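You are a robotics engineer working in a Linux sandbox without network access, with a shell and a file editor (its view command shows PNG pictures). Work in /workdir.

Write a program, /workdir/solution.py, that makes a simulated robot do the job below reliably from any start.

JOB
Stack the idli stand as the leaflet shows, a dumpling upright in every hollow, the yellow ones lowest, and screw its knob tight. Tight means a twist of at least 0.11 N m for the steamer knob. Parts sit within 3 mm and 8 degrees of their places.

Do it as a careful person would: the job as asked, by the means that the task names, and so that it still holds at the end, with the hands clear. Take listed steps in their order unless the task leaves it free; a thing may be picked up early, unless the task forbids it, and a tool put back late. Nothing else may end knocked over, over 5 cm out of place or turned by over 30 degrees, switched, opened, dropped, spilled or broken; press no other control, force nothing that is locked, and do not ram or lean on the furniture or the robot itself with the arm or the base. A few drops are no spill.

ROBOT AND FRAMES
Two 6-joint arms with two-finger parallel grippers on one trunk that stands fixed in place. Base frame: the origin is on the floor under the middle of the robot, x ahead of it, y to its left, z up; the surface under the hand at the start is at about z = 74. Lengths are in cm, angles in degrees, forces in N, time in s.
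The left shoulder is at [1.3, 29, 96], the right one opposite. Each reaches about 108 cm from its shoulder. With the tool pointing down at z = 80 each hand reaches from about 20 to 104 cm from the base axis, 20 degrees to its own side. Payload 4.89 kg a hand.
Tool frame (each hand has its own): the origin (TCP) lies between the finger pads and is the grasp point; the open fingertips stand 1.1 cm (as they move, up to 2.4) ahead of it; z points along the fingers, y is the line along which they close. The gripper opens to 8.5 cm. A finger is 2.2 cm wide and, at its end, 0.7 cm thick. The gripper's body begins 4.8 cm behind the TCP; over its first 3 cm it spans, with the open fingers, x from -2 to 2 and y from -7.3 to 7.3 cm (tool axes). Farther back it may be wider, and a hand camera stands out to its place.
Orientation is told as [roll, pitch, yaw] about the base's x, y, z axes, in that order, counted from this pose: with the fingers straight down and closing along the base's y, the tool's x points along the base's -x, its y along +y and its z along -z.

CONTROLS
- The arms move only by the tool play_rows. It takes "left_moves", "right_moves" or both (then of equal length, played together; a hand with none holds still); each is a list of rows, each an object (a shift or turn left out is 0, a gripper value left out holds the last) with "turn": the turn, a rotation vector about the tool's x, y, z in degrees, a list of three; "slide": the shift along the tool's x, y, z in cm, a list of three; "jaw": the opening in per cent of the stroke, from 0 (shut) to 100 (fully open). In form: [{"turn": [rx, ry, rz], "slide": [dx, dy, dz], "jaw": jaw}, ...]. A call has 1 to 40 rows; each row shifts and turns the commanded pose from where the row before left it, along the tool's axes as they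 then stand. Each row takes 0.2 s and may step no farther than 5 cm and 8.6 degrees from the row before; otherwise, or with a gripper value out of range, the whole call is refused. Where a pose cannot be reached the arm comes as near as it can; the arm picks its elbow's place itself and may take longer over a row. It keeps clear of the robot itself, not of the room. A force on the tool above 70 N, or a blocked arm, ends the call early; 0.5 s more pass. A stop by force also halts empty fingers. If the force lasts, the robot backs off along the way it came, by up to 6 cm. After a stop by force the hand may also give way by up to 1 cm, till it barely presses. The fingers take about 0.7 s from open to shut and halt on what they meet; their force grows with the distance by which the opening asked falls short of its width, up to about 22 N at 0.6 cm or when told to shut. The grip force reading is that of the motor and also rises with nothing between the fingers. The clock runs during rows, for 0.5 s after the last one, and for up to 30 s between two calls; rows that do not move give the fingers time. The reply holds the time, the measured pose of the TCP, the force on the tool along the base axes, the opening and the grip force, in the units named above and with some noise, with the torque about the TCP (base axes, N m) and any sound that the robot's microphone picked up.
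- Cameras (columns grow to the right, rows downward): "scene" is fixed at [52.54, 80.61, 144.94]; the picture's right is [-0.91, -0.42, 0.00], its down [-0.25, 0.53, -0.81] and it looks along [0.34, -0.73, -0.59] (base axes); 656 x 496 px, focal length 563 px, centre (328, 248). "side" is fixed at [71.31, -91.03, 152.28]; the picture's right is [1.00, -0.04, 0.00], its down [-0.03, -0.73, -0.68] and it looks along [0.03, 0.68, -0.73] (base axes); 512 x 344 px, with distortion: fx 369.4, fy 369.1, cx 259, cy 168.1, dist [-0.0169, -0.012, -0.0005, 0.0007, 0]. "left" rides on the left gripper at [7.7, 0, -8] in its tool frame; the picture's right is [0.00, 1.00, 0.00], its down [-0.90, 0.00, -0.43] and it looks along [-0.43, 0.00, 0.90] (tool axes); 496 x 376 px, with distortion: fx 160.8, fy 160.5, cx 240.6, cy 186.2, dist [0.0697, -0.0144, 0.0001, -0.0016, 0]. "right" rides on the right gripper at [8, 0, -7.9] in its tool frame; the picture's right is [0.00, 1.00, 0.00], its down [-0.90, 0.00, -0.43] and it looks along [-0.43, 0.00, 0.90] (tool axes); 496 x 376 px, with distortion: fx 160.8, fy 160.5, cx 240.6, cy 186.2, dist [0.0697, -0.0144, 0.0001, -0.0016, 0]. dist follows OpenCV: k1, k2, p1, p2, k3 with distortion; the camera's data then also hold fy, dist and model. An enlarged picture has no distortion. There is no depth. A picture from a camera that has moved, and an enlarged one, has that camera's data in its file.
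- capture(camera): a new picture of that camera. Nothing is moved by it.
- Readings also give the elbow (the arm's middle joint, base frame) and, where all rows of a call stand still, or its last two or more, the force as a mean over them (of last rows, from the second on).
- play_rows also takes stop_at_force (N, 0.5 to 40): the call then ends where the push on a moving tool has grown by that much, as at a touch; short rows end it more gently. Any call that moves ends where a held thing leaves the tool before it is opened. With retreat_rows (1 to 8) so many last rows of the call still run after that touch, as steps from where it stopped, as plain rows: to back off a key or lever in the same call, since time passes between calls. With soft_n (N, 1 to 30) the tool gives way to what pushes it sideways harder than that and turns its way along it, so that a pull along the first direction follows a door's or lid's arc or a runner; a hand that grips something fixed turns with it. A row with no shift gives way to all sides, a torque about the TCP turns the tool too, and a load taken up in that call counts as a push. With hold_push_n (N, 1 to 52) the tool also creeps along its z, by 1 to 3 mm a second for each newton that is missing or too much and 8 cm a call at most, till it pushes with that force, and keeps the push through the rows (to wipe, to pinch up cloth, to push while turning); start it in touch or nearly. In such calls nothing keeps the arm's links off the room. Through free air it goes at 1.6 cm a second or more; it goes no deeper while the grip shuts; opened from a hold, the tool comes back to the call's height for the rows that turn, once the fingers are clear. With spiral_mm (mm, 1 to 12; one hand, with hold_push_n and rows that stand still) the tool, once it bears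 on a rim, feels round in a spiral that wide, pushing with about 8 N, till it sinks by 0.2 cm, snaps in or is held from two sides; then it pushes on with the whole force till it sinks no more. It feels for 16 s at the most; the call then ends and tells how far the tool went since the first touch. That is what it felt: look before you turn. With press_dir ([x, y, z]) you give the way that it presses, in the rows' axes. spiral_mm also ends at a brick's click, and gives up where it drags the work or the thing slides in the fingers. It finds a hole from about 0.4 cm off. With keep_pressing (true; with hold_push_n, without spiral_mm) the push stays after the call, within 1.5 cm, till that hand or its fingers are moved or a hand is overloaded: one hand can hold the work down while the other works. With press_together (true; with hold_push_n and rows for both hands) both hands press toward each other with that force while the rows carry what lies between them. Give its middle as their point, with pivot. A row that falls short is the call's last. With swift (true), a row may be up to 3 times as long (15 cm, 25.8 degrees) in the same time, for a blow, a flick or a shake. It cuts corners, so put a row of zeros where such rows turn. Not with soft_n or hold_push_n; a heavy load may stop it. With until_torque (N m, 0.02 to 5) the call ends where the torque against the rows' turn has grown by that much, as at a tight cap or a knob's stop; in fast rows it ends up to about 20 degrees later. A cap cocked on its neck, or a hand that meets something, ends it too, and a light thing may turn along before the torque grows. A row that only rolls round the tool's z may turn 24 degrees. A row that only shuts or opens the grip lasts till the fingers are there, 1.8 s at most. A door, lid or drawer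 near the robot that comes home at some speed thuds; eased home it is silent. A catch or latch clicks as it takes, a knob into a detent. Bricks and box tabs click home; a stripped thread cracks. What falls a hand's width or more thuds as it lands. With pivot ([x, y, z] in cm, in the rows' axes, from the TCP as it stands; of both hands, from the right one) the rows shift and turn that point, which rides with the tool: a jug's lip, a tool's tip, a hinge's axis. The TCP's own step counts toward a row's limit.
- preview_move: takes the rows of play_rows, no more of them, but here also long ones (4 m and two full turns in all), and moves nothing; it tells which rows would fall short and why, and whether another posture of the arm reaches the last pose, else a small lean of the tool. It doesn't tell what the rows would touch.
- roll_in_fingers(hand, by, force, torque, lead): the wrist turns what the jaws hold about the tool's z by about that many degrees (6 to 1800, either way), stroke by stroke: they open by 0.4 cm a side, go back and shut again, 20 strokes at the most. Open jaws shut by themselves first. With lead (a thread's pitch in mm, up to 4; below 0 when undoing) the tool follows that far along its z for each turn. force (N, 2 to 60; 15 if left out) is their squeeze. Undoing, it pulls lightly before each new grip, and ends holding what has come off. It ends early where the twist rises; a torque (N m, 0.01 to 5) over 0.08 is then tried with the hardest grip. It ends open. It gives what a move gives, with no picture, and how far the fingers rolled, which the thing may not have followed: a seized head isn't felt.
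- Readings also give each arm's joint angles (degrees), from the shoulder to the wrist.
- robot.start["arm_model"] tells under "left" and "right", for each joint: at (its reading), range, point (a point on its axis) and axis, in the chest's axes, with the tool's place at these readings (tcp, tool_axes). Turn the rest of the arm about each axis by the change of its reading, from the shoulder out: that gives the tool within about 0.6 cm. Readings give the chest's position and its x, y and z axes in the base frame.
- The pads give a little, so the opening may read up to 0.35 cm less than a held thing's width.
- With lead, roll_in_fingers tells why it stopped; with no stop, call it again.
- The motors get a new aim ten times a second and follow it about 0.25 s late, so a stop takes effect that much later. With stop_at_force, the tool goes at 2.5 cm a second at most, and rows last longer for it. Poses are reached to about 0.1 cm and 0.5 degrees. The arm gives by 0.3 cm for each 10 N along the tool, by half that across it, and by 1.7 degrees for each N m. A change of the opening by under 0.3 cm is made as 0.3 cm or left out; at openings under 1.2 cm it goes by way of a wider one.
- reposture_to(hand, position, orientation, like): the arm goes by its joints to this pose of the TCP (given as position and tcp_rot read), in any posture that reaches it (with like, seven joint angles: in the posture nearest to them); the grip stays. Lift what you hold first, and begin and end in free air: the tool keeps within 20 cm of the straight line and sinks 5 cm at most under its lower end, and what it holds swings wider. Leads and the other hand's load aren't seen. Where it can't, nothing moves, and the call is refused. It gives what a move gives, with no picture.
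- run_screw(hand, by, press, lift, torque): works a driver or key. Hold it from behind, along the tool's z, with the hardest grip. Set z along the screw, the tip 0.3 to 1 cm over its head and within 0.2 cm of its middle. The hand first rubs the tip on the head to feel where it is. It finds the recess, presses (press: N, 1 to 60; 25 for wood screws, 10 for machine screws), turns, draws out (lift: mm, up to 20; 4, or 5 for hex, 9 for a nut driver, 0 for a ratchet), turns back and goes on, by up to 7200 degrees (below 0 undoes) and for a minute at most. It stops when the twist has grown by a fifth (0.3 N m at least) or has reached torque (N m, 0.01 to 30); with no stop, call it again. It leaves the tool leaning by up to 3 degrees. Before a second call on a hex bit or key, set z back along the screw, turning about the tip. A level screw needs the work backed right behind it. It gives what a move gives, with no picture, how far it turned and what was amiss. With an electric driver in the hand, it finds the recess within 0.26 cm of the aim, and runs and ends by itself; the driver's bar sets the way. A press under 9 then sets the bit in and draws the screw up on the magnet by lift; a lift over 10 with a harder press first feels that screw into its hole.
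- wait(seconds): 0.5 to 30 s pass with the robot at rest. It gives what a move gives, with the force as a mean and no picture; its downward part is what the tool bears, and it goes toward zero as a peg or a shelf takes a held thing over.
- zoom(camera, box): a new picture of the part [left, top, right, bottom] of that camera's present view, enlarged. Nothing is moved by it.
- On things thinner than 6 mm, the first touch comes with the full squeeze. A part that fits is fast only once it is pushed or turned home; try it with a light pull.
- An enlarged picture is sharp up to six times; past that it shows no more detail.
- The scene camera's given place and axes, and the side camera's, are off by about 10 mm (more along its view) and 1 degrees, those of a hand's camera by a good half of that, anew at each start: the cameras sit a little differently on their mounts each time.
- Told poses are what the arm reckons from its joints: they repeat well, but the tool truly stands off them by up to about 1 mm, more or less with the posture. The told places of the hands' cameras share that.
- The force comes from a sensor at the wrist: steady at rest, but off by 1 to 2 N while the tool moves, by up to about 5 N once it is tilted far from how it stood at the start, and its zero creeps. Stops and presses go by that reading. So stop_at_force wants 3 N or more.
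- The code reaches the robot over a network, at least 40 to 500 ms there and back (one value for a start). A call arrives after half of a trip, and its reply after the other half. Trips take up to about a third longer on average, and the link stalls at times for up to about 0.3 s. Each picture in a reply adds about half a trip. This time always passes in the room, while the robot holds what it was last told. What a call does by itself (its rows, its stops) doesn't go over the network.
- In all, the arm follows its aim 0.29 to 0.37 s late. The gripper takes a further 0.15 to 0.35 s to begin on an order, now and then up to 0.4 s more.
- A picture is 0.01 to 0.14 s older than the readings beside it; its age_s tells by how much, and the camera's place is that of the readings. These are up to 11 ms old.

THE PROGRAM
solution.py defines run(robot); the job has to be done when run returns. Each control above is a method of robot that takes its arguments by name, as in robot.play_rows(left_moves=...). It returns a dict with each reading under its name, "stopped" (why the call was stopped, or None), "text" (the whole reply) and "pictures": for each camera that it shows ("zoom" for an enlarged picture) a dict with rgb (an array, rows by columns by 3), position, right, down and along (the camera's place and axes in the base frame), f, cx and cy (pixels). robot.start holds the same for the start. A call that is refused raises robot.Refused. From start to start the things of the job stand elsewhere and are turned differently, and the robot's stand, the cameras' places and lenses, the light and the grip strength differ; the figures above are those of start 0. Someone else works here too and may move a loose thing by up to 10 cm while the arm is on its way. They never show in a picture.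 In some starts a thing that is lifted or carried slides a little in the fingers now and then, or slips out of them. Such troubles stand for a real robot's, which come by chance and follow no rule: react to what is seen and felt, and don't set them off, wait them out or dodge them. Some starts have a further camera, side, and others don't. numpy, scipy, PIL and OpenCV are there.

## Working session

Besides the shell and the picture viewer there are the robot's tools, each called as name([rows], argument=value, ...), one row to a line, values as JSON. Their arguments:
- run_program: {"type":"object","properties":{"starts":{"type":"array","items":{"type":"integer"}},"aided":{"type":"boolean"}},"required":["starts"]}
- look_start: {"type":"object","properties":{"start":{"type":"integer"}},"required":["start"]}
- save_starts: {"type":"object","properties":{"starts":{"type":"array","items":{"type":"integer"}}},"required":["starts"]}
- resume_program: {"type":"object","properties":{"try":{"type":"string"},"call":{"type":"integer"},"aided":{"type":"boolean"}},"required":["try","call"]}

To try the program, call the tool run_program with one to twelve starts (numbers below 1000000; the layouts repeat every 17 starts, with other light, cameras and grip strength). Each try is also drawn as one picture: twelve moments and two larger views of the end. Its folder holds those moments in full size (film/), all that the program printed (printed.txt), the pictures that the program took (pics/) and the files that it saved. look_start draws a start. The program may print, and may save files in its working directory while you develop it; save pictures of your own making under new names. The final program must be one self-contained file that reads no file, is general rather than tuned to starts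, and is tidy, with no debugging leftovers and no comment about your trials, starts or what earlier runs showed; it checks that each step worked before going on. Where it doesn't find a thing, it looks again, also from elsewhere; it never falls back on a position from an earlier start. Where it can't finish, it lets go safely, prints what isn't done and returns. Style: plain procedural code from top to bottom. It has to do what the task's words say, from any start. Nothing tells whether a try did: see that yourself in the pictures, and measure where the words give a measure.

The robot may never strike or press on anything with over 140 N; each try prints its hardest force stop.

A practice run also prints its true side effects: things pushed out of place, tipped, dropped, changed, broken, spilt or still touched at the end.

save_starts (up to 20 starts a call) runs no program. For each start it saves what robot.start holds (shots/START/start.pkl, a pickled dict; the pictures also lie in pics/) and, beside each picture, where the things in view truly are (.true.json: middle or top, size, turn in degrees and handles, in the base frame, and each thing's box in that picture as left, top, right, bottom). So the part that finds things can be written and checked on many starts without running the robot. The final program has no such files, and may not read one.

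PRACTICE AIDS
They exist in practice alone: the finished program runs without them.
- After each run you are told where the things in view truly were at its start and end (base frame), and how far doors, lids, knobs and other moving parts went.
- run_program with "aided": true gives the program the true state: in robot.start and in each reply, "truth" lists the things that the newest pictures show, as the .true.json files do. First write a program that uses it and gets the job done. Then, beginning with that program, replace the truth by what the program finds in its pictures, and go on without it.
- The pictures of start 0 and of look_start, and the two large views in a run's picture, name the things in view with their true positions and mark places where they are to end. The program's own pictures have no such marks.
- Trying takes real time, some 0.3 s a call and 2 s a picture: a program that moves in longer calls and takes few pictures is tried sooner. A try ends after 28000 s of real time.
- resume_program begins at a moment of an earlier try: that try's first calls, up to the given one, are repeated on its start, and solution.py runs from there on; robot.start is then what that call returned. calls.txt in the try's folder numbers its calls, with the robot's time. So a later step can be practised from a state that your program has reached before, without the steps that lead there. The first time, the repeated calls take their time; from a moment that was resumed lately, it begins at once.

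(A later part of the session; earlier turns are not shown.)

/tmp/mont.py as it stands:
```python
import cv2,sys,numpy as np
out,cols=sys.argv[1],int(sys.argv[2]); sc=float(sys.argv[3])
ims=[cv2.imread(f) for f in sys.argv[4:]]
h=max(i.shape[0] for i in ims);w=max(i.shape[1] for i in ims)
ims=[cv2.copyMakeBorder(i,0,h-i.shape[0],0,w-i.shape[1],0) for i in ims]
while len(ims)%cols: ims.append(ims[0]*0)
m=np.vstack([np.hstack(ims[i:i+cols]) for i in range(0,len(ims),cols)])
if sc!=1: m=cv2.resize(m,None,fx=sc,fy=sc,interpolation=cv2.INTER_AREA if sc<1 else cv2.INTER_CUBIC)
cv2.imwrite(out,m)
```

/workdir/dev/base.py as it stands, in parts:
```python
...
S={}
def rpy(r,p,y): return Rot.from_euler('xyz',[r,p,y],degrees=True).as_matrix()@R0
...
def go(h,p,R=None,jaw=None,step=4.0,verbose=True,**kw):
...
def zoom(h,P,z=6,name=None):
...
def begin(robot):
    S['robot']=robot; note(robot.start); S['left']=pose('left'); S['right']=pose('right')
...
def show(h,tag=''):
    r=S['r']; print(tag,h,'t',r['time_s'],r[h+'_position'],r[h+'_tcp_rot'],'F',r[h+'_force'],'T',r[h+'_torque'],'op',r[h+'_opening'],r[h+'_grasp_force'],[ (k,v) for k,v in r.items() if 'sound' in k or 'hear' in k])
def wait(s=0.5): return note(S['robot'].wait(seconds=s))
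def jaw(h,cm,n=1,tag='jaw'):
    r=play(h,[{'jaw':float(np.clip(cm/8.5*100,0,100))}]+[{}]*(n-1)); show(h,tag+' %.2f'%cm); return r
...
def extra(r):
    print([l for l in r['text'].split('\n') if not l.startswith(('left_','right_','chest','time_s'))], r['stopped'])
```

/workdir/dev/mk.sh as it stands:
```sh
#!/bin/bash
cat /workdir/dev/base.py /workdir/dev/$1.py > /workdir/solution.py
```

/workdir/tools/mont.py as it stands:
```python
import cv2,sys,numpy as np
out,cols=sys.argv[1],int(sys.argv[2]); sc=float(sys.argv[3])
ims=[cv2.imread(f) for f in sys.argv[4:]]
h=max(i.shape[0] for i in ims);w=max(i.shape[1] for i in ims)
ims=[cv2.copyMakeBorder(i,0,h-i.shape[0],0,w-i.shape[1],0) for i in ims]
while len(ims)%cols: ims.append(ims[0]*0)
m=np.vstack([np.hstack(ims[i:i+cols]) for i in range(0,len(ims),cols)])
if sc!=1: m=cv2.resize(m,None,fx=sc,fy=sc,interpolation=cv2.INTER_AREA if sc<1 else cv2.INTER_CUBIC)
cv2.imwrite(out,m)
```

run_program(starts=[14])

```text
start 14: the program ran to its end; ended at 107 s after 78 calls; force stops 0; side effects: none; picture: runs/004_start14/film.png
truly, at the start (base frame, cm): steamer foot middle [82.0, -3.0, 81.9], turned -90.0 degrees; short spacer middle [77.0, -13.1, 75.0], turned 34.0 degrees; steamer plate middle [70.5, 15.6, 75.2], turned -81.0 degrees; round dumpling middle [73.7, -51.7, 75.5], turned 129.0 degrees; round dumpling middle [67.6, 0.9, 75.5], turned -121.0 degrees; round dumpling middle [97.1, -12.0, 75.5], turned 84.0 degrees; round dumpling middle [65.2, -18.1, 76.5], turned -35.0 degrees; long spacer middle [70.4, -5.9, 76.2], turned 140.0 degrees; steamer plate middle [76.0, 40.4, 75.2], turned -68.0 degrees; pointed dumpling middle [72.8, -32.9, 76.8], turned 5.0 degrees; pointed dumpling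 middle [96.2, -1.0, 75.8], turned 145.0 degrees; pointed dumpling middle [60.2, -26.9, 75.8], turned 97.0 degrees; pointed dumpling middle [89.7, -26.9, 75.8], turned -47.0 degrees; long spacer middle [84.8, 8.3, 76.2], turned 72.0 degrees; steamer plate middle [92.2, 25.7, 75.2], turned -49.0 degrees; pointed dumpling middle [89.2, -14.0, 75.8], turned 26.0 degrees
truly, at the end (base frame, cm): steamer foot middle [82.0, -3.0, 81.9], turned -90.0 degrees; short spacer middle [77.0, -13.1, 75.0], turned 34.0 degrees; steamer plate middle [70.5, 15.6, 75.2], turned -81.0 degrees; round dumpling middle [73.7, -51.7, 75.5], turned 129.0 degrees; round dumpling middle [67.6, 0.9, 75.5], turned -121.0 degrees; round dumpling middle [97.1, -12.0, 75.5], turned 84.0 degrees; round dumpling middle [65.2, -18.1, 76.5], turned -35.0 degrees; long spacer middle [70.4, -5.9, 76.2], turned 140.0 degrees; steamer plate middle [76.0, 40.4, 75.2], turned -68.0 degrees; pointed dumpling middle [72.7, -32.9, 76.8], turned 7.0 degrees; pointed dumpling middle [96.2, -1.0, 75.8], turned 145.0 degrees; pointed dumpling middle [60.2, -26.9, 75.8], turned 97.0 degrees; pointed dumpling middle [89.7, -26.9, 75.8], turned -47.0 degrees; long spacer middle [84.8, 8.3, 76.2], turned 72.0 degrees; steamer plate middle [92.2, 25.7, 75.2], turned -49.0 degrees; pointed dumpling middle [89.2, -14.0, 75.8], turned 26.0 degrees
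.9  85. ] err [0.   0.03 0.05] rot [-0.   0.2  0.2] F [0.1, -0.1, -0.5] T [0.03, 0.02, 0.02] op 6.04 0.0 t 80.0 real 0.8 []
go right [ 73.7 -51.7  85. ] err [-0.01  0.01  0.09] rot [-0.2  0.2  0.2] F [-0.3, 0.0, -0.1] T [-0.01, -0.03, 0.0] op 6.04 0.1 t 81.8 real 1.2 []
go right [ 73.7 -51.7  76.6] err [0.02 0.05 0.04] rot [-0.   0.2  0.2] F [-0.2, -0.5, 0.6] T [0.07, 0.0, 0.0] op 6.04 0.1 t 83.2 real 0.9 []
jaw 4.40 right t 84.7 [73.71, -51.65, 76.65] [0.0, 0.2, -0.2] F [-0.2, -0.2, 0.5] T [0.02, -0.01, 0.02] op 4.43 0.1 []
 right t 85.9 [73.71, -51.65, 76.64] [0.0, 0.2, -0.2] F [0.0, -0.3, 0.4] T [0.05, 0.01, 0.02] op 4.43 0.0 []
jaw 4.00 right t 87.3 [73.71, -51.65, 76.64] [0.0, 0.2, -0.2] F [-0.2, -0.2, 0.5] T [0.04, -0.01, 0.02] op 4.03 0.1 []
 right t 88.6 [73.71, -51.65, 76.64] [0.0, 0.2, -0.2] F [-0.2, -0.2, 0.4] T [0.03, -0.01, 0.01] op 4.03 0.0 []
jaw 3.65 right t 90.2 [73.71, -51.65, 76.64] [0.0, 0.2, -0.2] F [0.1, -0.3, 0.5] T [0.04, 0.03, 0.01] op 3.63 0.1 []
 right t 91.5 [73.71, -51.65, 76.64] [0.0, 0.2, -0.2] F [0.0, -0.2, 0.3] T [0.02, 0.01, 0.02] op 3.63 0.0 []
jaw 3.30 right t 93.1 [73.71, -51.65, 76.67] [0.0, 0.2, -0.2] F [-0.1, -0.2, 0.5] T [0.03, 0.01, 0.02] op 3.35 1.0 []
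 right t 94.3 [73.71, -51.64, 76.67] [0.0, 0.2, -0.2] F [0.0, -0.4, 0.4] T [0.06, 0.01, 0.01] op 4.28 0.0 []
jaw 2.95 right t 95.3 [73.7, -51.64, 76.7] [0.0, 0.2, -0.2] F [-0.8, -0.2, 2.4] T [0.04, 0.0, 0.01] op 3.16 3.6 []
 right t 96.6 [73.7, -51.64, 76.7] [0.0, 0.2, -0.2] F [-0.3, -0.1, 3.0] T [0.01, 0.01, 0.01] op 3.16 3.7 []
jaw 2.60 right t 97.8 [73.7, -51.64, 76.72] [0.0, 0.2, -0.2] F [-0.5, -0.2, 3.5] T [0.05, 0.0, 0.01] op 2.94 6.6 []
 right t 99.0 [73.7, -51.64, 76.72] [0.0, 0.2, -0.2] F [-0.4, -0.1, 3.2] T [0.03, 0.01, 0.01] op 2.94 6.1 []
["right joints allow a turn about the tool's z of: [190.0, -150.0]"] None
go right [ 73.7 -51.7  82. ] err [-0.02  0.04  0.03] rot [-0.   0.2  0.2] F [0.0, 0.1, -0.7] T [-0.03, 0.01, 0.0] op 2.94 6.0 t 100.2 real 1.3 []
 right t 101.9 [73.7, -51.66, 82.02] [0.0, 0.2, -0.2] F [0.2, 0.0, -0.7] T [-0.01, 0.04, 0.0] op 2.94 5.9 []
go right [ 73.7 -51.7  76.6] err [0.02 0.05 0.12] rot [-0.   0.2  0.2] F [-1.2, 0.8, 2.9] T [0.0, 0.0, 0.01] op 2.94 6.0 t 103.5 real 1.3 []
jaw 6.00 right t 104.9 [73.72, -51.63, 76.59] [0.0, 0.2, -0.2] F [0.5, 0.0, 0.4] T [0.0, 0.06, 0.0] op 6.08 0.0 []
go right [ 73.7 -51.7  83. ] err [0.03 0.03 0.02] rot [-0.   0.2  0.2] F [-0.1, 0.0, -0.4] T [-0.01, 0.0, 0.01] op 6.08 0.0 t 106.2 real 0.8 []
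```

```bash
cd /workdir/runs; cd $(ls | tail -1); pwd; cut -c1-190 printed.txt; python3 /tmp/mont.py /tmp/v0.png 3 1 a?.png
```

```text
/workdir/runs/004_start14
go right [ 70. -22. 100.] err [ 0.   -0.09  0.06] rot [0. 0. 0.] F [-0.3, -0.2, 0.1] T [0.02, -0.03, 0.01] op 8.53 0.2 t 2.8 real 1.7 []
 right t 4.0 [70.0, -22.09, 100.05] [0.0, 0.0, 0.0] F [-0.4, 0.0, 0.0] T [0.0, -0.05, 0.01] op 8.53 0.1 []
 right t 5.2 [70.0, -22.08, 100.05] [0.0, 0.0, 0.0] F [-0.3, 0.1, 0.0] T [-0.01, -0.03, 0.02] op 8.53 0.1 []
 right t 6.4 [70.0, -22.09, 100.05] [0.0, 0.0, 0.0] F [-0.2, 0.1, 0.0] T [-0.01, -0.02, 0.01] op 8.53 0.1 []
 right t 7.6 [70.0, -22.09, 100.05] [0.0, 0.0, 0.0] F [-0.2, 0.2, -0.1] T [-0.01, -0.02, 0.02] op 8.53 0.1 []
go right [ 70.05 -22.   100.  ] err [ 0.01 -0.02 -0.04] rot [0. 0. 0.] F [-0.1, 0.0, 0.3] T [0.0, -0.01, 0.02] op 8.53 0.0 t 9.5 real 0.9 []
 right t 10.8 [70.06, -22.02, 99.96] [0.0, 0.0, 0.0] F [0.0, -0.1, 0.1] T [0.02, 0.01, 0.01] op 8.53 0.0 []
go right [ 70.1 -22.  100. ] err [-0.04 -0.02 -0.04] rot [0. 0. 0.] F [0.0, -0.5, 0.2] T [0.07, 0.0, 0.02] op 8.53 0.1 t 11.8 real 0.8 []
 right t 13.0 [70.06, -22.02, 99.96] [0.0, 0.0, 0.0] F [-0.1, 0.0, 0.1] T [0.01, -0.02, 0.02] op 8.53 0.2 []
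go right [ 70.15 -21.95 100.  ] err [ 0.01  0.01 -0.03] rot [0. 0. 0.] F [0.1, 0.1, 0.1] T [-0.02, 0.02, 0.02] op 8.53 0.1 t 14.1 real 0.6 []
 right t 15.3 [70.16, -21.94, 99.97] [0.0, 0.0, 0.0] F [0.1, -0.1, 0.3] T [0.0, 0.02, 0.01] op 8.53 0.0 []
go right [ 70.15 -21.95 100.05] err [0.02 0.02 0.02] rot [0. 0. 0.] F [0.1, 0.1, -0.1] T [-0.03, 0.01, 0.02] op 8.53 0.0 t 16.4 real 0.6 []
 right t 17.6 [70.17, -21.93, 100.07] [0.0, 0.0, 0.0] F [0.4, 0.1, 0.0] T [-0.02, 0.06, 0.01] op 8.53 0.0 []
go right [ 70. -22. 100.] err [ 0.02  0.04 -0.03] rot [0. 0. 0.] F [0.3, 0.2, 0.2] T [-0.04, 0.04, 0.0] op 8.53 0.1 t 18.7 real 0.6 []
 right t 19.9 [70.03, -21.96, 99.97] [0.0, 0.0, 0.0] F [0.5, 0.2, 0.1] T [-0.05, 0.07, 0.01] op 8.53 0.2 []
go left [ 70.  20. 103.] err [0.04 0.04 0.05] rot [-0.18 -0.1   0.33] F [1.1, 1.5, -1.8] T [-0.44, 0.03, -0.1] op 8.53 0.1 t 23.6 real 1.9 []
jaw 0.00 right t 26.0 [70.03, -21.97, 99.96] [0.0, 0.0, 0.0] F [0.6, 0.1, 0.3] T [-0.02, 0.1, 0.02] op 0.0 18.0 []
go right [ 70. -22. 100.] err [ 0.03  0.04 -0.04] rot [0.1 0.  0. ] F [0.2, 0.5, -0.1] T [-0.06, 0.02, -0.01] op 0.0 17.6 t 29.5 real 2.0 []
jaw 2.00 right t 31.5 [70.03, -21.95, 99.95] [-0.1, 0.0, -89.8] F [0.1, 0.3, 0.0] T [-0.04, 0.0, -0.01] op 2.01 0.1 []
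jaw 8.50 right t 33.6 [70.03, -21.95, 99.95] [-0.1, 0.0, -89.8] F [0.0, 0.4, 0.0] T [-0.04, -0.02, 0.0] op 8.53 0.0 []
jaw 8.00 right t 35.3 [70.03, -21.95, 99.95] [-0.1, 0.0, -89.8] F [0.2, 0.2, -0.1] T [-0.02, 0.03, -0.01] op 8.03 0.0 []
jaw 7.00 right t 36.7 [70.03, -21.95, 99.95] [-0.1, 0.0, -89.8] F [0.4, 0.4, -0.1] T [-0.05, 0.06, -0.01] op 7.04 0.1 []
jaw 6.00 right t 38.1 [70.03, -21.95, 99.95] [-0.1, 0.0, -89.8] F [0.2, 0.2, -0.1] T [-0.02, 0.01, -0.01] op 6.04 0.1 []
jaw 5.00 right t 39.6 [70.03, -21.95, 99.95] [-0.1, 0.0, -89.8] F [0.3, 0.3, -0.3] T [-0.04, 0.04, -0.01] op 5.05 0.1 []
jaw 4.50 right t 41.0 [70.03, -21.95, 99.95] [-0.1, 0.0, -89.8] F [0.3, 0.4, -0.1] T [-0.05, 0.04, 0.0] op 4.53 0.1 []
jaw 4.00 right t 42.4 [70.03, -21.95, 99.95] [-0.1, 0.0, -89.8] F [0.2, 0.3, 0.0] T [-0.03, 0.02, -0.01] op 4.0 0.2 []
jaw 3.70 right t 44.0 [70.03, -21.95, 99.95] [-0.1, 0.0, -89.8] F [0.3, 0.3, -0.1] T [-0.04, 0.04, -0.01] op 3.72 0.2 []
jaw 3.40 right t 45.7 [70.03, -21.95, 99.95] [-0.1, 0.0, -89.8] F [0.3, 0.2, 0.0] T [-0.03, 0.03, 0.0] op 3.41 0.1 []
jaw 3.00 right t 46.9 [70.03, -21.95, 99.95] [-0.1, 0.0, -89.8] F [0.3, 0.4, -0.3] T [-0.05, 0.04, -0.01] op 3.01 0.0 []
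jaw 2.00 right t 48.3 [70.03, -21.95, 99.95] [-0.1, 0.0, -89.8] F [0.1, 0.3, -0.2] T [-0.04, 0.0, -0.02] op 2.01 0.1 []
jaw 1.50 right t 49.8 [70.03, -21.95, 99.95] [-0.1, 0.0, -89.8] F [0.4, 0.4, -0.1] T [-0.05, 0.05, -0.01] op 1.52 0.0 []
jaw 1.00 right t 51.2 [70.03, -21.95, 99.96] [-0.1, 0.0, -89.8] F [0.4, 0.4, -0.2] T [-0.05, 0.04, -0.01] op 0.99 0.0 []
jaw 0.50 right t 53.0 [70.03, -21.95, 99.95] [-0.1, 0.0, -89.8] F [0.3, 0.2, -0.3] T [-0.03, 0.04, 0.0] op 0.43 0.1 []
jaw 0.20 right t 54.6 [70.03, -21.95, 99.95] [-0.1, 0.0, -89.8] F [0.2, 0.3, -0.4] T [-0.04, 0.03, -0.01] op 0.15 0.0 []
jaw 0.00 right t 56.3 [70.03, -21.95, 99.95] [-0.1, 0.0, -89.8] F [0.4, 0.5, -0.4] T [-0.07, 0.05, -0.02] op 0.0 17.2 []
go right [ 72.8 -32.9  90. ] err [ 0.01 -0.01 -0.02] rot [-0.1  0.2  0.1] F [0.1, 0.6, 0.4] T [-0.09, 0.03, 0.02] op 5.95 0.1 t 59.9 real 2.0 []
go right [ 72.8 -32.9  77.6] err [0.04 0.03 0.01] rot [-0.   0.2  0.2] F [0.3, -0.1, 0.3] T [0.01, 0.06, 0.02] op 5.95 0.1 t 61.5 real 1.2 []
jaw 4.60 right t 63.0 [72.83, -32.87, 77.61] [0.0, 0.2, -0.2] F [0.0, -0.1, 0.4] T [0.02, 0.03, 0.02] op 4.65 0.0 []
 right t 64.2 [72.83, -32.87, 77.61] [0.0, 0.2, -0.2] F [0.2, -0.2, 0.1] T [0.03, 0.06, 0.02] op 4.65 0.0 []
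jaw 4.20 right t 65.6 [72.83, -32.87, 77.61] [0.0, 0.2, -0.2] F [0.1, -0.2, 0.3] T [0.02, 0.05, 0.01] op 4.25 0.1 []
 right t 66.8 [72.83, -32.87, 77.61] [0.0, 0.2, -0.2] F [0.0, -0.1, 0.1] T [0.02, 0.02, 0.02] op 4.25 0.0 []
jaw 3.85 right t 68.5 [72.83, -32.87, 77.61] [0.0, 0.2, -0.2] F [0.2, -0.1, 0.2] T [0.01, 0.06, 0.03] op 3.84 0.0 []
 right t 69.7 [72.83, -32.87, 77.61] [0.0, 0.2, -0.2] F [0.1, -0.2, 0.2] T [0.03, 0.04, 0.02] op 3.84 0.0 []
jaw 3.50 right t 71.3 [72.83, -32.87, 77.61] [0.0, 0.2, -0.2] F [-0.1, -0.3, 0.3] T [0.04, 0.02, 0.02] op 3.56 0.0 []
 right t 72.6 [72.83, -32.87, 77.61] [0.0, 0.2, -0.2] F [0.0, 0.0, 0.2] T [0.0, 0.02, 0.02] op 3.56 0.2 []
go right [ 72.8 -32.9  82. ] err [ 0.    0.04 -0.02] rot [-0.   0.2  0.2] F [0.1, -0.1, -0.6] T [0.02, 0.04, 0.0] op 3.56 0.4 t 73.8 real 1.2 []
 right t 75.5 [72.78, -32.84, 82.03] [0.0, 0.2, -0.2] F [0.2, -0.1, -0.4] T [0.03, 0.04, 0.0] op 3.56 0.1 []
go right [ 72.8 -32.9  77.6] err [-0.02  0.04  0.04] rot [-0.1  0.2  0.2] F [0.0, -0.3, 0.5] T [0.04, 0.02, 0.01] op 3.56 0.0 t 77.2 real 1.1 []
jaw 6.00 right t 78.8 [72.78, -32.87, 77.63] [0.0, 0.2, -0.2] F [0.2, -0.2, -0.1] T [0.03, 0.03, 0.01] op 6.04 0.0 []
go right [ 72.8 -32.9  85. ] err [0.   0.03 0.05] rot [-0.   0.2  0.2] F [0.1, -0.1, -0.5] T [0.03, 0.02, 0.02] op 6.04 0.0 t 80.0 real 0.8 []
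go right [ 73.7 -51.7  85. ] err [-0.01  0.01  0.09] rot [-0.2  0.2  0.2] F [-0.3, 0.0, -0.1] T [-0.01, -0.03, 0.0] op 6.04 0.1 t 81.8 real 1.2 []
go right [ 73.7 -51.7  76.6] err [0.02 0.05 0.04] rot [-0.   0.2  0.2] F [-0.2, -0.5, 0.6] T [0.07, 0.0, 0.0] op 6.04 0.1 t 83.2 real 0.9 []
jaw 4.40 right t 84.7 [73.71, -51.65, 76.65] [0.0, 0.2, -0.2] F [-0.2, -0.2, 0.5] T [0.02, -0.01, 0.02] op 4.43 0.1 []
 right t 85.9 [73.71, -51.65, 76.64] [0.0, 0.2, -0.2] F [0.0, -0.3, 0.4] T [0.05, 0.01, 0.02] op 4.43 0.0 []
jaw 4.00 right t 87.3 [73.71, -51.65, 76.64] [0.0, 0.2, -0.2] F [-0.2, -0.2, 0.5] T [0.04, -0.01, 0.02] op 4.03 0.1 []
 right t 88.6 [73.71, -51.65, 76.64] [0.0, 0.2, -0.2] F [-0.2, -0.2, 0.4] T [0.03, -0.01, 0.01] op 4.03 0.0 []
jaw 3.65 right t 90.2 [73.71, -51.65, 76.64] [0.0, 0.2, -0.2] F [0.1, -0.3, 0.5] T [0.04, 0.03, 0.01] op 3.63 0.1 []
 right t 91.5 [73.71, -51.65, 76.64] [0.0, 0.2, -0.2] F [0.0, -0.2, 0.3] T [0.02, 0.01, 0.02] op 3.63 0.0 []
jaw 3.30 right t 93.1 [73.71, -51.65, 76.67] [0.0, 0.2, -0.2] F [-0.1, -0.2, 0.5] T [0.03, 0.01, 0.02] op 3.35 1.0 []
 right t 94.3 [73.71, -51.64, 76.67] [0.0, 0.2, -0.2] F [0.0, -0.4, 0.4] T [0.06, 0.01, 0.01] op 4.28 0.0 []
jaw 2.95 right t 95.3 [73.7, -51.64, 76.7] [0.0, 0.2, -0.2] F [-0.8, -0.2, 2.4] T [0.04, 0.0, 0.01] op 3.16 3.6 []
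 right t 96.6 [73.7, -51.64, 76.7] [0.0, 0.2, -0.2] F [-0.3, -0.1, 3.0] T [0.01, 0.01, 0.01] op 3.16 3.7 []
jaw 2.60 right t 97.8 [73.7, -51.64, 76.72] [0.0, 0.2, -0.2] F [-0.5, -0.2, 3.5] T [0.05, 0.0, 0.01] op 2.94 6.6 []
 right t 99.0 [73.7, -51.64, 76.72] [0.0, 0.2, -0.2] F [-0.4, -0.1, 3.2] T [0.03, 0.01, 0.01] op 2.94 6.1 []
["right joints allow a turn about the tool's z of: [190.0, -150.0]"] None
go right [ 73.7 -51.7  82. ] err [-0.02  0.04  0.03] rot [-0.   0.2  0.2] F [0.0, 0.1, -0.7] T [-0.03, 0.01, 0.0] op 2.94 6.0 t 100.2 real 1.3 []
 right t 101.9 [73.7, -51.66, 82.02] [0.0, 0.2, -0.2] F [0.2, 0.0, -0.7] T [-0.01, 0.04, 0.0] op 2.94 5.9 []
go right [ 73.7 -51.7  76.6] err [0.02 0.05 0.12] rot [-0.   0.2  0.2] F [-1.2, 0.8, 2.9] T [0.0, 0.0, 0.01] op 2.94 6.0 t 103.5 real 1.3 []
jaw 6.00 right t 104.9 [73.72, -51.63, 76.59] [0.0, 0.2, -0.2] F [0.5, 0.0, 0.4] T [0.0, 0.06, 0.0] op 6.08 0.0 []
go right [ 73.7 -51.7  83. ] err [0.03 0.03 0.02] rot [-0.   0.2  0.2] F [-0.1, 0.0, -0.4] T [-0.01, 0.0, 0.01] op 6.08 0.0 t 106.2 real 0.8 []
```

View /tmp/v0.png

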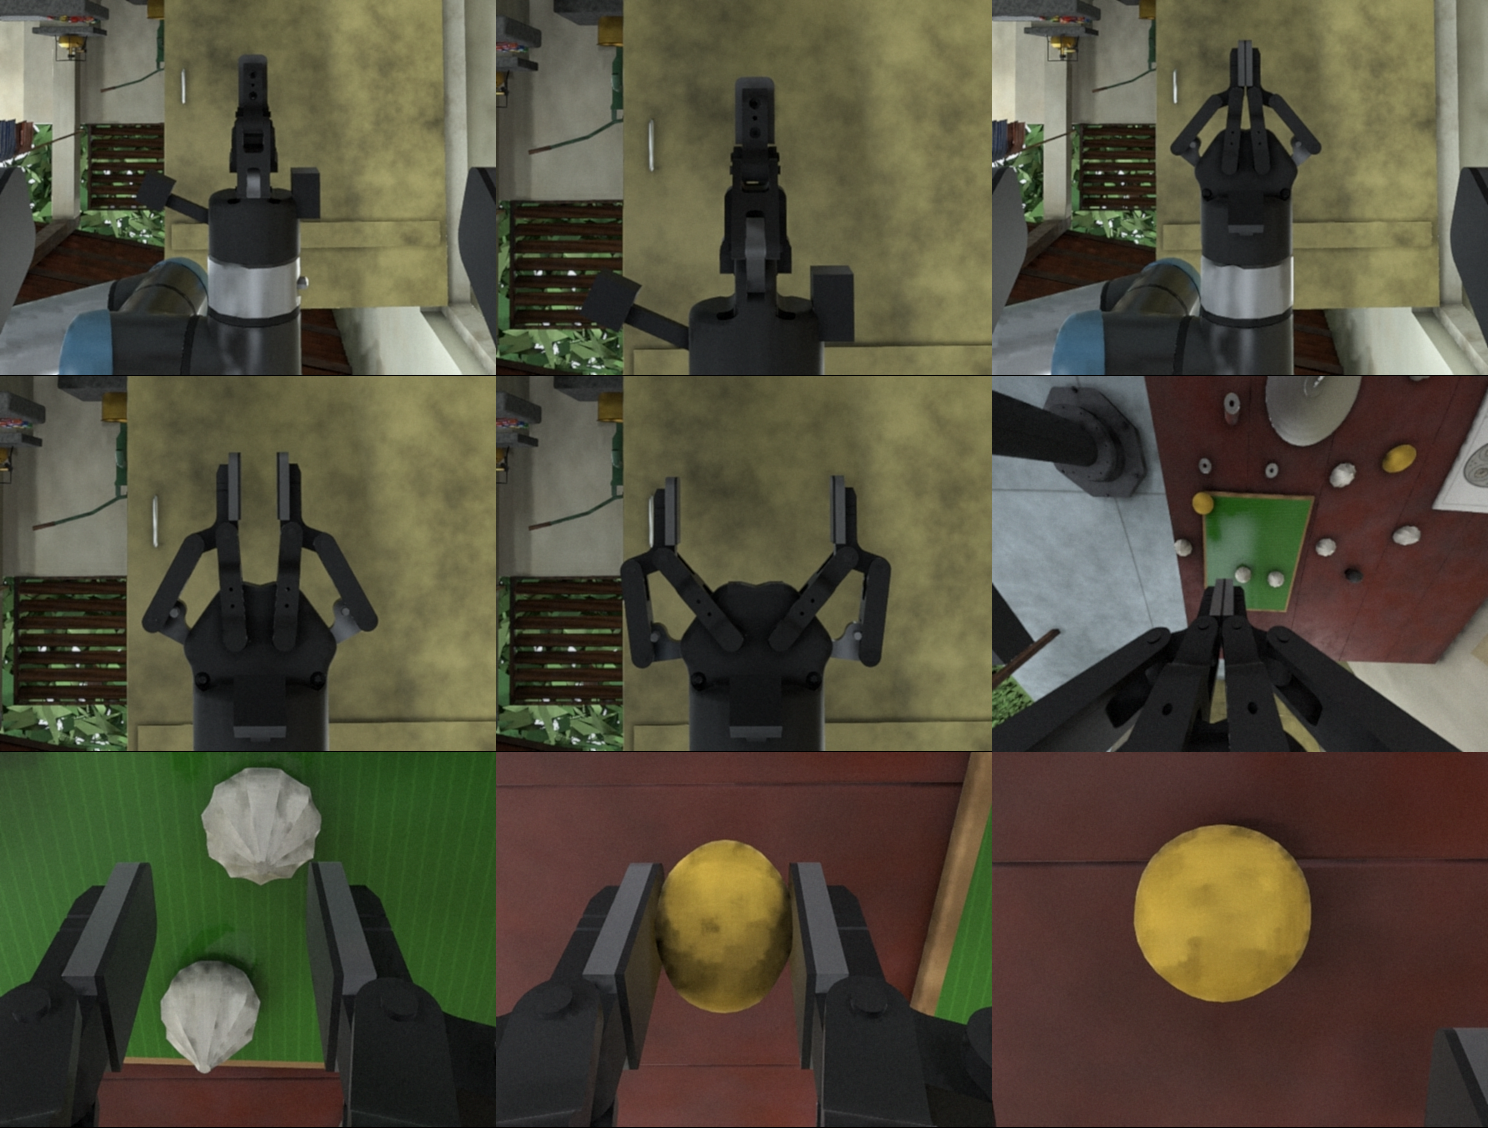

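```bash
cd /workdir; cat > dev/e3.py <<'E'
def tool(yaw,tilt): return rpy(0,tilt,yaw)
def down(h,z,f=4):
    p=S[h][0].copy(); p[2]=z
    return go(h,p,step=1.0,stop_at_force=f)
def run(robot):
    begin(robot)
    F=np.array([82,-3,89.9])
    go('left',[60,35,105],rpy(0,0,0))
    R=tool(-90,40)
    sp=np.array([77,-13.1,75.45]); g=R[:,2]*1.7
    go('right',[70,-30,100],R,jaw=45)
    go('right',sp-g+[0,0,12],R)
    go('right',sp-g+[0,0,3],R)
    zoom('right',sp,5,'a0')
    go('right',sp-g,R,step=1)
    jaw('right',0,2)
    zoom('right',sp,5,'a1')
    go('right',sp-g+[0,0,18],R); wait(1); show('right')
    hold=F+[0,0,1.45]-g
    go('right',hold+[0,0,1],R)
    go('right',hold+[0,0,.4],R)
    zoom('right',F+[0,0,2],6,'a2')
    r=down('right',hold[2]-1.5); extra(r)
    zoom('right',F+[0,0,.5],6,'a3')
    if r['stopped']: return
    r=down('right',hold[2]-10); extra(r)
    zoom('right',F+[0,0,-9],3,'a4'); zoom('side',F+[0,0,-6],3,'a5')
    r=jaw('right',3.5,2); extra(r)
    go('right',hold+[0,0,2],R)
    go('right',[70,-35,102],R)
    P=np.array([70.5,15.6,76.4])
    R=tool(0,0)
    G=P+[0,9.02,2.4-0.85]
    go('left',G+[0,0,10],R,jaw=22)
    go('left',G+[0,0,2],R)
    zoom('left',P+[0,3,0],2,'a6')
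    r=down('left',G[2]-1,3); wait(); show('left')
    go('left',S['left'][0]+[0,0,.2],R)
    jaw('left',0,2); wait(); show('left')
    zoom('left',P,2,'a7')
    go('left',S['left'][0]+[0,0,6],R,step=1); wait(2); show('left')
    zoom('left',P+[0,0,6],2,'a8')
    zoom('side',P+[0,0,6],4,'a9')
    go('left',S['left'][0]+[0,0,12],R,step=2); wait(10); show('left')
    zoom('left',P+[0,0,18],2,'b0')
    go('right',[70.5,-25,96],rpy(0,-62,90))
    zoom('right',P+[0,0,18],6,'b1')
    print([t for t in S['robot'].capture(camera='side')['truth'] if 'plate' in t['name'] or 'foot' in t['name'] or 'short' in t['name']])
E
dev/mk.sh e3
cat > tools/last.sh <<'E'
#!/bin/bash
cd /workdir/runs; cd $(ls | tail -1); pwd; cut -c1-${1:-190} printed.txt; ls [a-z][0-9].png >/dev/null 2>&1 && python3 /workdir/tools/mont.py /tmp/v0.png 4 ${2:-0.8} [a-z][0-9].png
E
chmod +x tools/last.sh
```

```text
(no output)
```

run_program(starts=[14], aided=true)

```text
start 14: the program ran to its end; ended at 69 s after 40 calls; force stops 0; side effects: none; picture: runs/005_start14/film.png
truly, at the start (base frame, cm): steamer foot middle [82.0, -3.0, 81.9], turned -90.0 degrees; short spacer middle [77.0, -13.1, 75.0], turned 34.0 degrees; steamer plate middle [70.5, 15.6, 75.2], turned -81.0 degrees; round dumpling middle [73.7, -51.7, 75.5], turned 129.0 degrees; round dumpling middle [67.6, 0.9, 75.5], turned -121.0 degrees; round dumpling middle [97.1, -12.0, 75.5], turned 84.0 degrees; round dumpling middle [65.2, -18.1, 76.5], turned -35.0 degrees; long spacer middle [70.4, -5.9, 76.2], turned 140.0 degrees; steamer plate middle [76.0, 40.4, 75.2], turned -68.0 degrees; pointed dumpling middle [72.8, -32.9, 76.8], turned 5.0 degrees; pointed dumpling middle [96.2, -1.0, 75.8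], turned 145.0 degrees; pointed dumpling middle [60.2, -26.9, 75.8], turned 97.0 degrees; pointed dumpling middle [89.7, -26.9, 75.8], turned -47.0 degrees; long spacer middle [84.8, 8.3, 76.2], turned 72.0 degrees; steamer plate middle [92.2, 25.7, 75.2], turned -49.0 degrees; pointed dumpling middle [89.2, -14.0, 75.8], turned 26.0 degrees
truly, at the end (base frame, cm): steamer foot middle [82.0, -3.0, 81.9], turned -90.0 degrees; short spacer middle [82.0, -3.0, 76.2], turned 18.0 degrees; steamer plate middle [70.8, 20.9, 75.2], turned -80.0 degrees; round dumpling middle [73.7, -51.7, 75.5], turned 129.0 degrees; round dumpling middle [67.6, 0.9, 75.5], turned -121.0 degrees; round dumpling middle [97.1, -12.0, 75.5], turned 84.0 degrees; round dumpling middle [65.2, -18.1, 76.5], turned -35.0 degrees; long spacer middle [70.4, -5.9, 76.2], turned 140.0 degrees; steamer plate middle [76.0, 40.4, 75.2], turned -68.0 degrees; pointed dumpling middle [72.8, -32.9, 76.8], turned 5.0 degrees; pointed dumpling middle [96.2, -1.0, 75.8], turned 145.0 degrees; pointed dumpling middle [60.2, -26.9, 75.8], turned 97.0 degrees; pointed dumpling middle [89.7, -26.9, 75.8], turned -47.0 degrees; long spacer middle [84.8, 8.3, 76.2], turned 72.0 degrees; steamer plate middle [92.2, 25.7, 75.2], turned -49.0 degrees; pointed dumpling middle [89.2, -14.0, 75.8], turned 26.0 degrees
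2 87.95] err [-0.03 -0.05 -0.03] rot [0. 0. 0.] F [0.2, 0.2, 0.0] T [-0.03, 0.03, 0.0] op 1.92 0.1 t 35.8 real 1.5 []
go left [70.5  24.62 79.95] err [-0.02  0.01  0.07] rot [ 0.1 -0.1  0. ] F [0.3, 0.1, 0.5] T [-0.02, 0.05, 0.01] op 1.89 0.1 t 37.0 real 0.7 []
STOP stopped in row 3 (left hand): the force on the tool changed by as much as was asked; the commanded pose now lies on the row's line, as far along as the tool got
go left [70.5  24.62 76.95] err [-0.01  0.01  0.97] rot [ 0.1 -0.1  0. ] F [-0.1, 0.1, 0.1] T [-0.01, -0.03, 0.0] op 1.92 0.0 t 39.5 real 1.4 []
 left t 40.7 [70.49, 24.63, 77.92] [-0.1, -0.1, 0.0] F [-1.0, -0.1, 1.2] T [0.0, -0.01, -0.01] op 1.92 0.1 []
go left [70.49 24.63 78.12] err [-0.03  0.02 -0.06] rot [ 0.1 -0.1 -0.1] F [-0.1, 0.1, -0.3] T [-0.02, -0.02, -0.01] op 1.92 0.0 t 41.8 real 1.0 []
jaw 0.00 left t 43.4 [70.47, 24.64, 78.1] [-0.2, -0.1, 0.0] F [0.2, 0.0, 0.0] T [-0.13, 0.07, 0.0] op 0.25 17.6 []
 left t 44.6 [70.47, 24.66, 78.1] [-0.1, -0.1, 0.0] F [0.1, 0.8, -0.1] T [-0.13, 0.04, -0.03] op 0.25 17.2 []
go left [70.49 24.63 84.12] err [-0.03 -0.02  0.02] rot [-0.1 -0.1 -0.1] F [0.1, -0.2, -1.7] T [0.14, 0.02, 0.0] op 0.4 18.3 t 47.0 real 2.3 []
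 left t 49.7 [70.46, 24.62, 84.13] [0.1, -0.1, 0.1] F [-0.1, 0.2, -1.7] T [0.07, -0.01, 0.0] op 0.4 18.3 []
STOP stopped in row 6 (left hand): the held thing left the tool; the commanded pose is now the measured one
go left [70.49 24.63 96.12] err [ 0.01 -0.05 -0.93] rot [ 0.1 -0.2 -0.1] F [-0.2, -0.5, 0.2] T [0.06, -0.02, 0.0] op 0.0 16.8 t 52.2 real 1.8 []
 left t 63.0 [70.52, 24.58, 95.24] [-0.1, -0.1, 0.1] F [0.2, -0.2, 0.1] T [0.02, 0.04, -0.01] op 0.0 18.1 []
go right [ 70.5 -25.   96. ] err [ 0.05 -0.03 -0.02] rot [-0.17 -0.2  -0.14] F [0.6, -3.4, 1.4] T [0.02, 0.09, 0.08] op 3.47 0.0 t 68.7 real 3.2 []
[{'name': 'steamer foot', 'centre': [82.0, -3.0, 81.9], 'size': [13.2, 13.2, 15.9], 'yaw': -90.0, 'tilt': 0, 'foot_top_z': [74.0, 89.9]}, {'name': 'short spacer', 'centre': [82.0, -3.0, 76.2], 'size': [2.0, 2.0, 2.0], 'yaw': 18.0, 'tilt': 0, 'foot_top_z': [75.2, 77.2]}, {'name': 'steamer plate', 'centre': [70.8, 20.9, 75.2], 'size': [18.3, 18.3, 2.4], 'yaw': -80.0, 'tilt': 0, 'foot_top_z': [74.0, 76.4]}, {'name': 'steamer plate', 'centre': [76.0, 40.4, 75.2], 'size': [18.3, 18.3, 2.4], 'yaw': -68.0, 'tilt': 0, 'foot_top_z': [74.0, 76.4]}, {'name': 'steamer plate', 'centre': [92.2, 25.7, 75.2], 'size': [18.3, 18.3, 2.4], 'yaw': -49.0, 'tilt': 0, 'foot_top_z': [74.0, 76.4]}]
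```

```bash
/workdir/tools/last.sh | head -22
```

```text
/workdir/runs/005_start14
go left [ 60.  35. 105.] err [-0.06  0.08  0.06] rot [ 0.2 -0.1  0. ] F [-0.1, -0.3, -0.1] T [0.04, -0.03, 0.01] op 8.53 0.1 t 1.8 real 1.1 []
go right [ 70. -30. 100.] err [-0.03 -0.01 -0.03] rot [-0.04  0.1  -0.08] F [0.0, -2.3, 0.7] T [0.19, 0.03, -0.03] op 3.81 0.0 t 5.4 real 2.1 []
go right [ 77.   -14.19  88.75] err [ 0.    0.02 -0.02] rot [-0.07  0.1  -0.15] F [0.1, -2.6, 1.2] T [0.17, 0.06, 0.02] op 3.81 0.0 t 8.3 real 1.8 []
go right [ 77.   -14.19  79.75] err [0.   0.03 0.07] rot [-0.07  0.1  -0.15] F [0.3, -2.5, 1.1] T [0.16, 0.06, 0.01] op 3.81 0.0 t 10.6 real 1.2 []
go right [ 77.   -14.19  76.75] err [0.   0.02 0.04] rot [-0.07  0.2  -0.15] F [0.5, -2.7, 1.5] T [0.16, 0.1, 0.05] op 3.81 0.1 t 12.4 real 0.9 []
jaw 0.00 right t 14.2 [76.99, -14.17, 76.76] [0.2, 40.1, -89.8] F [0.3, -2.4, 1.5] T [0.13, 0.09, 0.04] op 1.95 21.7 []
go right [ 77.   -14.19  94.75] err [-0.03  0.02  0.03] rot [ 0.03  0.1  -0.15] F [0.2, -2.5, 0.5] T [0.21, 0.04, 0.02] op 1.95 22.0 t 16.4 real 2.0 []
 right t 18.1 [76.97, -14.17, 94.77] [0.2, 40.1, -89.8] F [0.2, -2.4, 0.4] T [0.23, 0.04, 0.01] op 1.95 22.1 []
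go right [82.   -4.09 93.65] err [-0.04 -0.01  0.04] rot [-0.01  0.1  -0.23] F [0.2, -2.6, 1.1] T [0.15, 0.04, 0.01] op 1.95 22.0 t 19.6 real 1.4 []
go right [82.   -4.09 93.05] err [-0.03 -0.01  0.02] rot [-0.07  0.2  -0.15] F [0.6, -2.7, 1.0] T [0.18, 0.09, 0.06] op 1.95 22.3 t 20.6 real 1.0 []
go right [82.   -4.09 91.15] err [-0.04 -0.01  0.02] rot [ 0.03  0.1  -0.15] F [0.4, -2.3, 1.2] T [0.12, 0.09, 0.02] op 1.95 21.7 t 22.6 real 1.6 []
["right joints allow a turn about the tool's z of: [70.0, -270.0]"] None
go right [82.   -4.09 82.65] err [0.01 0.02 0.08] rot [-0.07  0.1  -0.15] F [0.4, -2.6, 1.2] T [0.15, 0.07, 0.04] op 1.95 22.0 t 27.1 real 3.9 []
["right joints allow a turn about the tool's z of: [70.0, -270.0]"] None
jaw 3.50 right t 29.6 [82.0, -4.07, 82.73] [0.2, 40.1, -89.8] F [0.2, -2.4, 1.6] T [0.12, 0.05, 0.01] op 3.47 0.1 []
["right joints allow a turn about the tool's z of: [70.0, -270.0]"] None
go right [82.   -4.09 94.65] err [-0.02 -0.03 -0.  ] rot [-0.07  0.1  -0.15] F [0.2, -2.5, 0.6] T [0.21, 0.07, 0.0] op 3.47 0.0 t 31.0 real 0.8 []
go right [ 70. -35. 102.] err [ 0.04 -0.06 -0.03] rot [-0.07  0.2  -0.15] F [0.3, -1.8, 1.2] T [0.08, 0.09, 0.02] op 3.47 0.0 t 33.8 real 1.5 []
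go left [70.5  24.62 87.95] err [-0.03 -0.05 -0.03] rot [0. 0. 0.] F [0.2, 0.2, 0.0] T [-0.03, 0.03, 0.0] op 1.92 0.1 t 35.8 real 1.5 []
go left [70.5  24.62 79.95] err [-0.02  0.01  0.07] rot [ 0.1 -0.1  0. ] F [0.3, 0.1, 0.5] T [-0.02, 0.05, 0.01] op 1.89 0.1 t 37.0 real 0.7 []
STOP stopped in row 3 (left hand): the force on the tool changed by as much as was asked; the commanded pose now lies on the row's line, as far along as the tool got
```

View /tmp/v0.png

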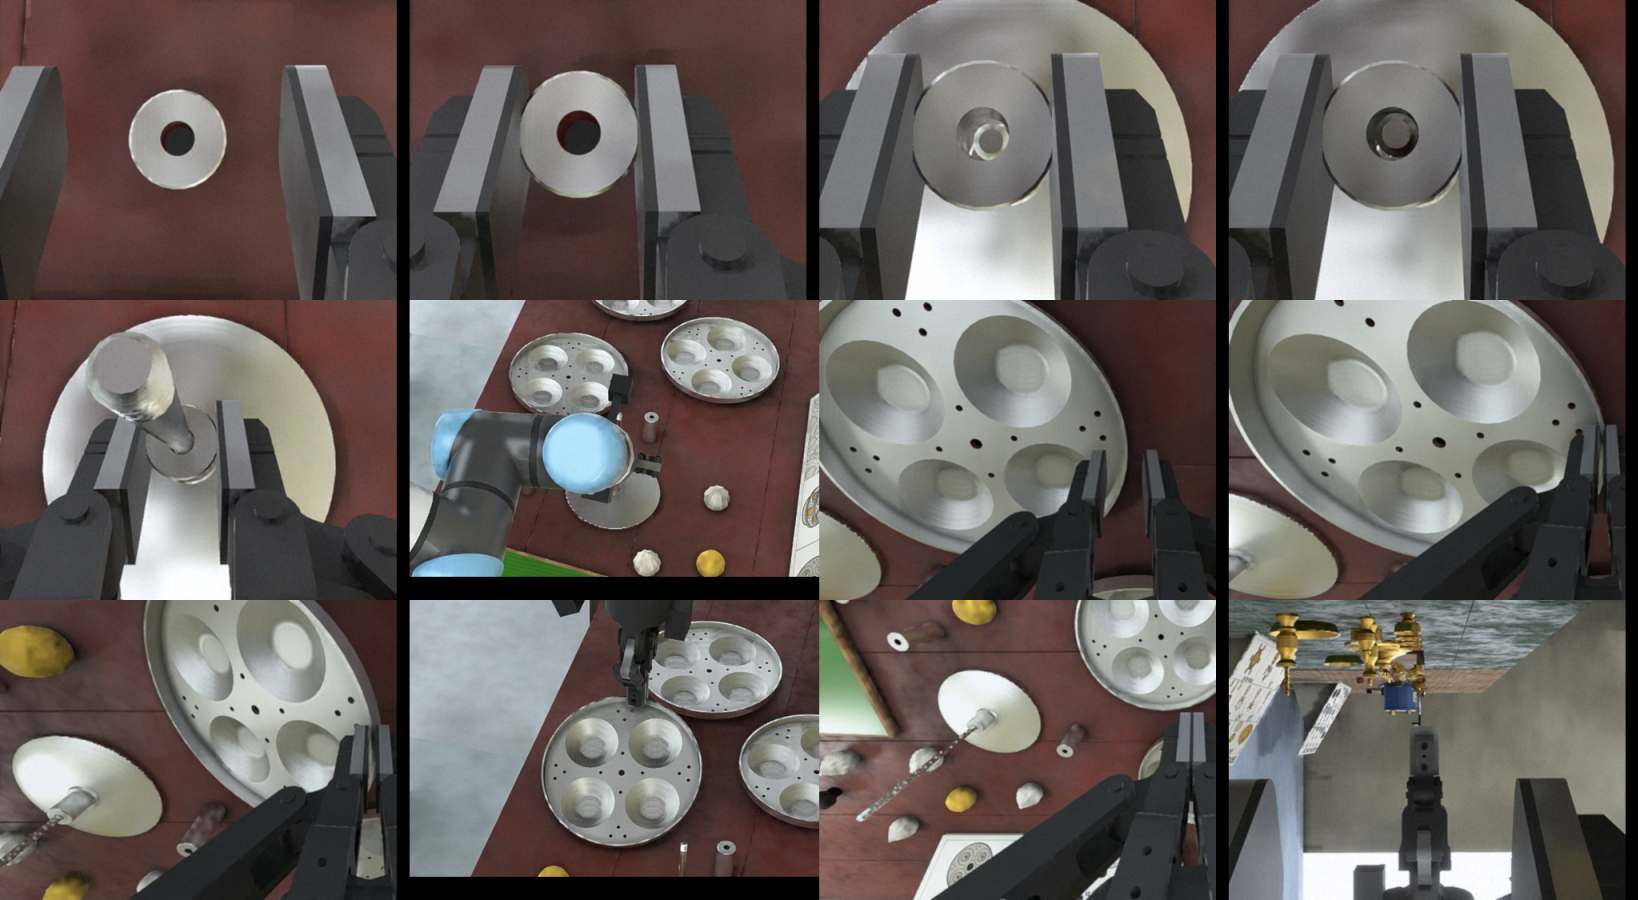

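```bash
cd /workdir; cat > dev/e4.py <<'E'
def plate_truth(near):
    T=[t for t in S['robot'].capture(camera='side')['truth'] if 'plate' in t['name']]
    t=min(T,key=lambda t:np.hypot(t['centre'][0]-near[0],t['centre'][1]-near[1])); print('   PLATE',t['centre'],t['yaw'],t['tilt'],t['foot_top_z']); return t
def run(robot):
    begin(robot)
    go('right',[70,-25,77],rpy(0,-62,90)) if 0 else go('right',[70.5,-22,86],rpy(0,-55,90))
    P=np.array([70.5,15.6,0])
    for k,(phi,tt) in enumerate([(25,0.45),(35,0.55),(45,0.7)]):
        t=plate_truth(P); P=np.array([t['centre'][0],t['centre'][1],0])
        R=rpy(-phi,0,0)
        G=P+[0,9.025,75.8]+R[:,2]*(tt-2.42)
        go('left',G-R[:,2]*3+[0,0,8],R,jaw=22,verbose=False)
        go('left',G-R[:,2]*2,R,verbose=False)
        go('left',G,R,step=0.5,stop_at_force=4)
        jaw('left',0,2)
        go('left',G+[0,0,8],R,step=0.5); plate_truth(P)
        zoom('right',G+[0,-6,6],6,'a%d'%k)
        zoom('left',P+[0,0,83.5],2,'b%d'%k)
        wait(20); show('left'); plate_truth(P)
        go('left',G+[0,0,18],R,verbose=False); go('left',G+[-8,0,18],R,verbose=False);go('left',G+[0,0,8],R); plate_truth(P)
        zoom('right',G+[0,-6,6],6,'c%d'%k)
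        go('left',G,R,step=0.5,stop_at_force=4)
        jaw('left',1.9,2)
        go('left',G-R[:,2]*3,R,verbose=False)
E
dev/mk.sh e4
```

```text
(no output)
```

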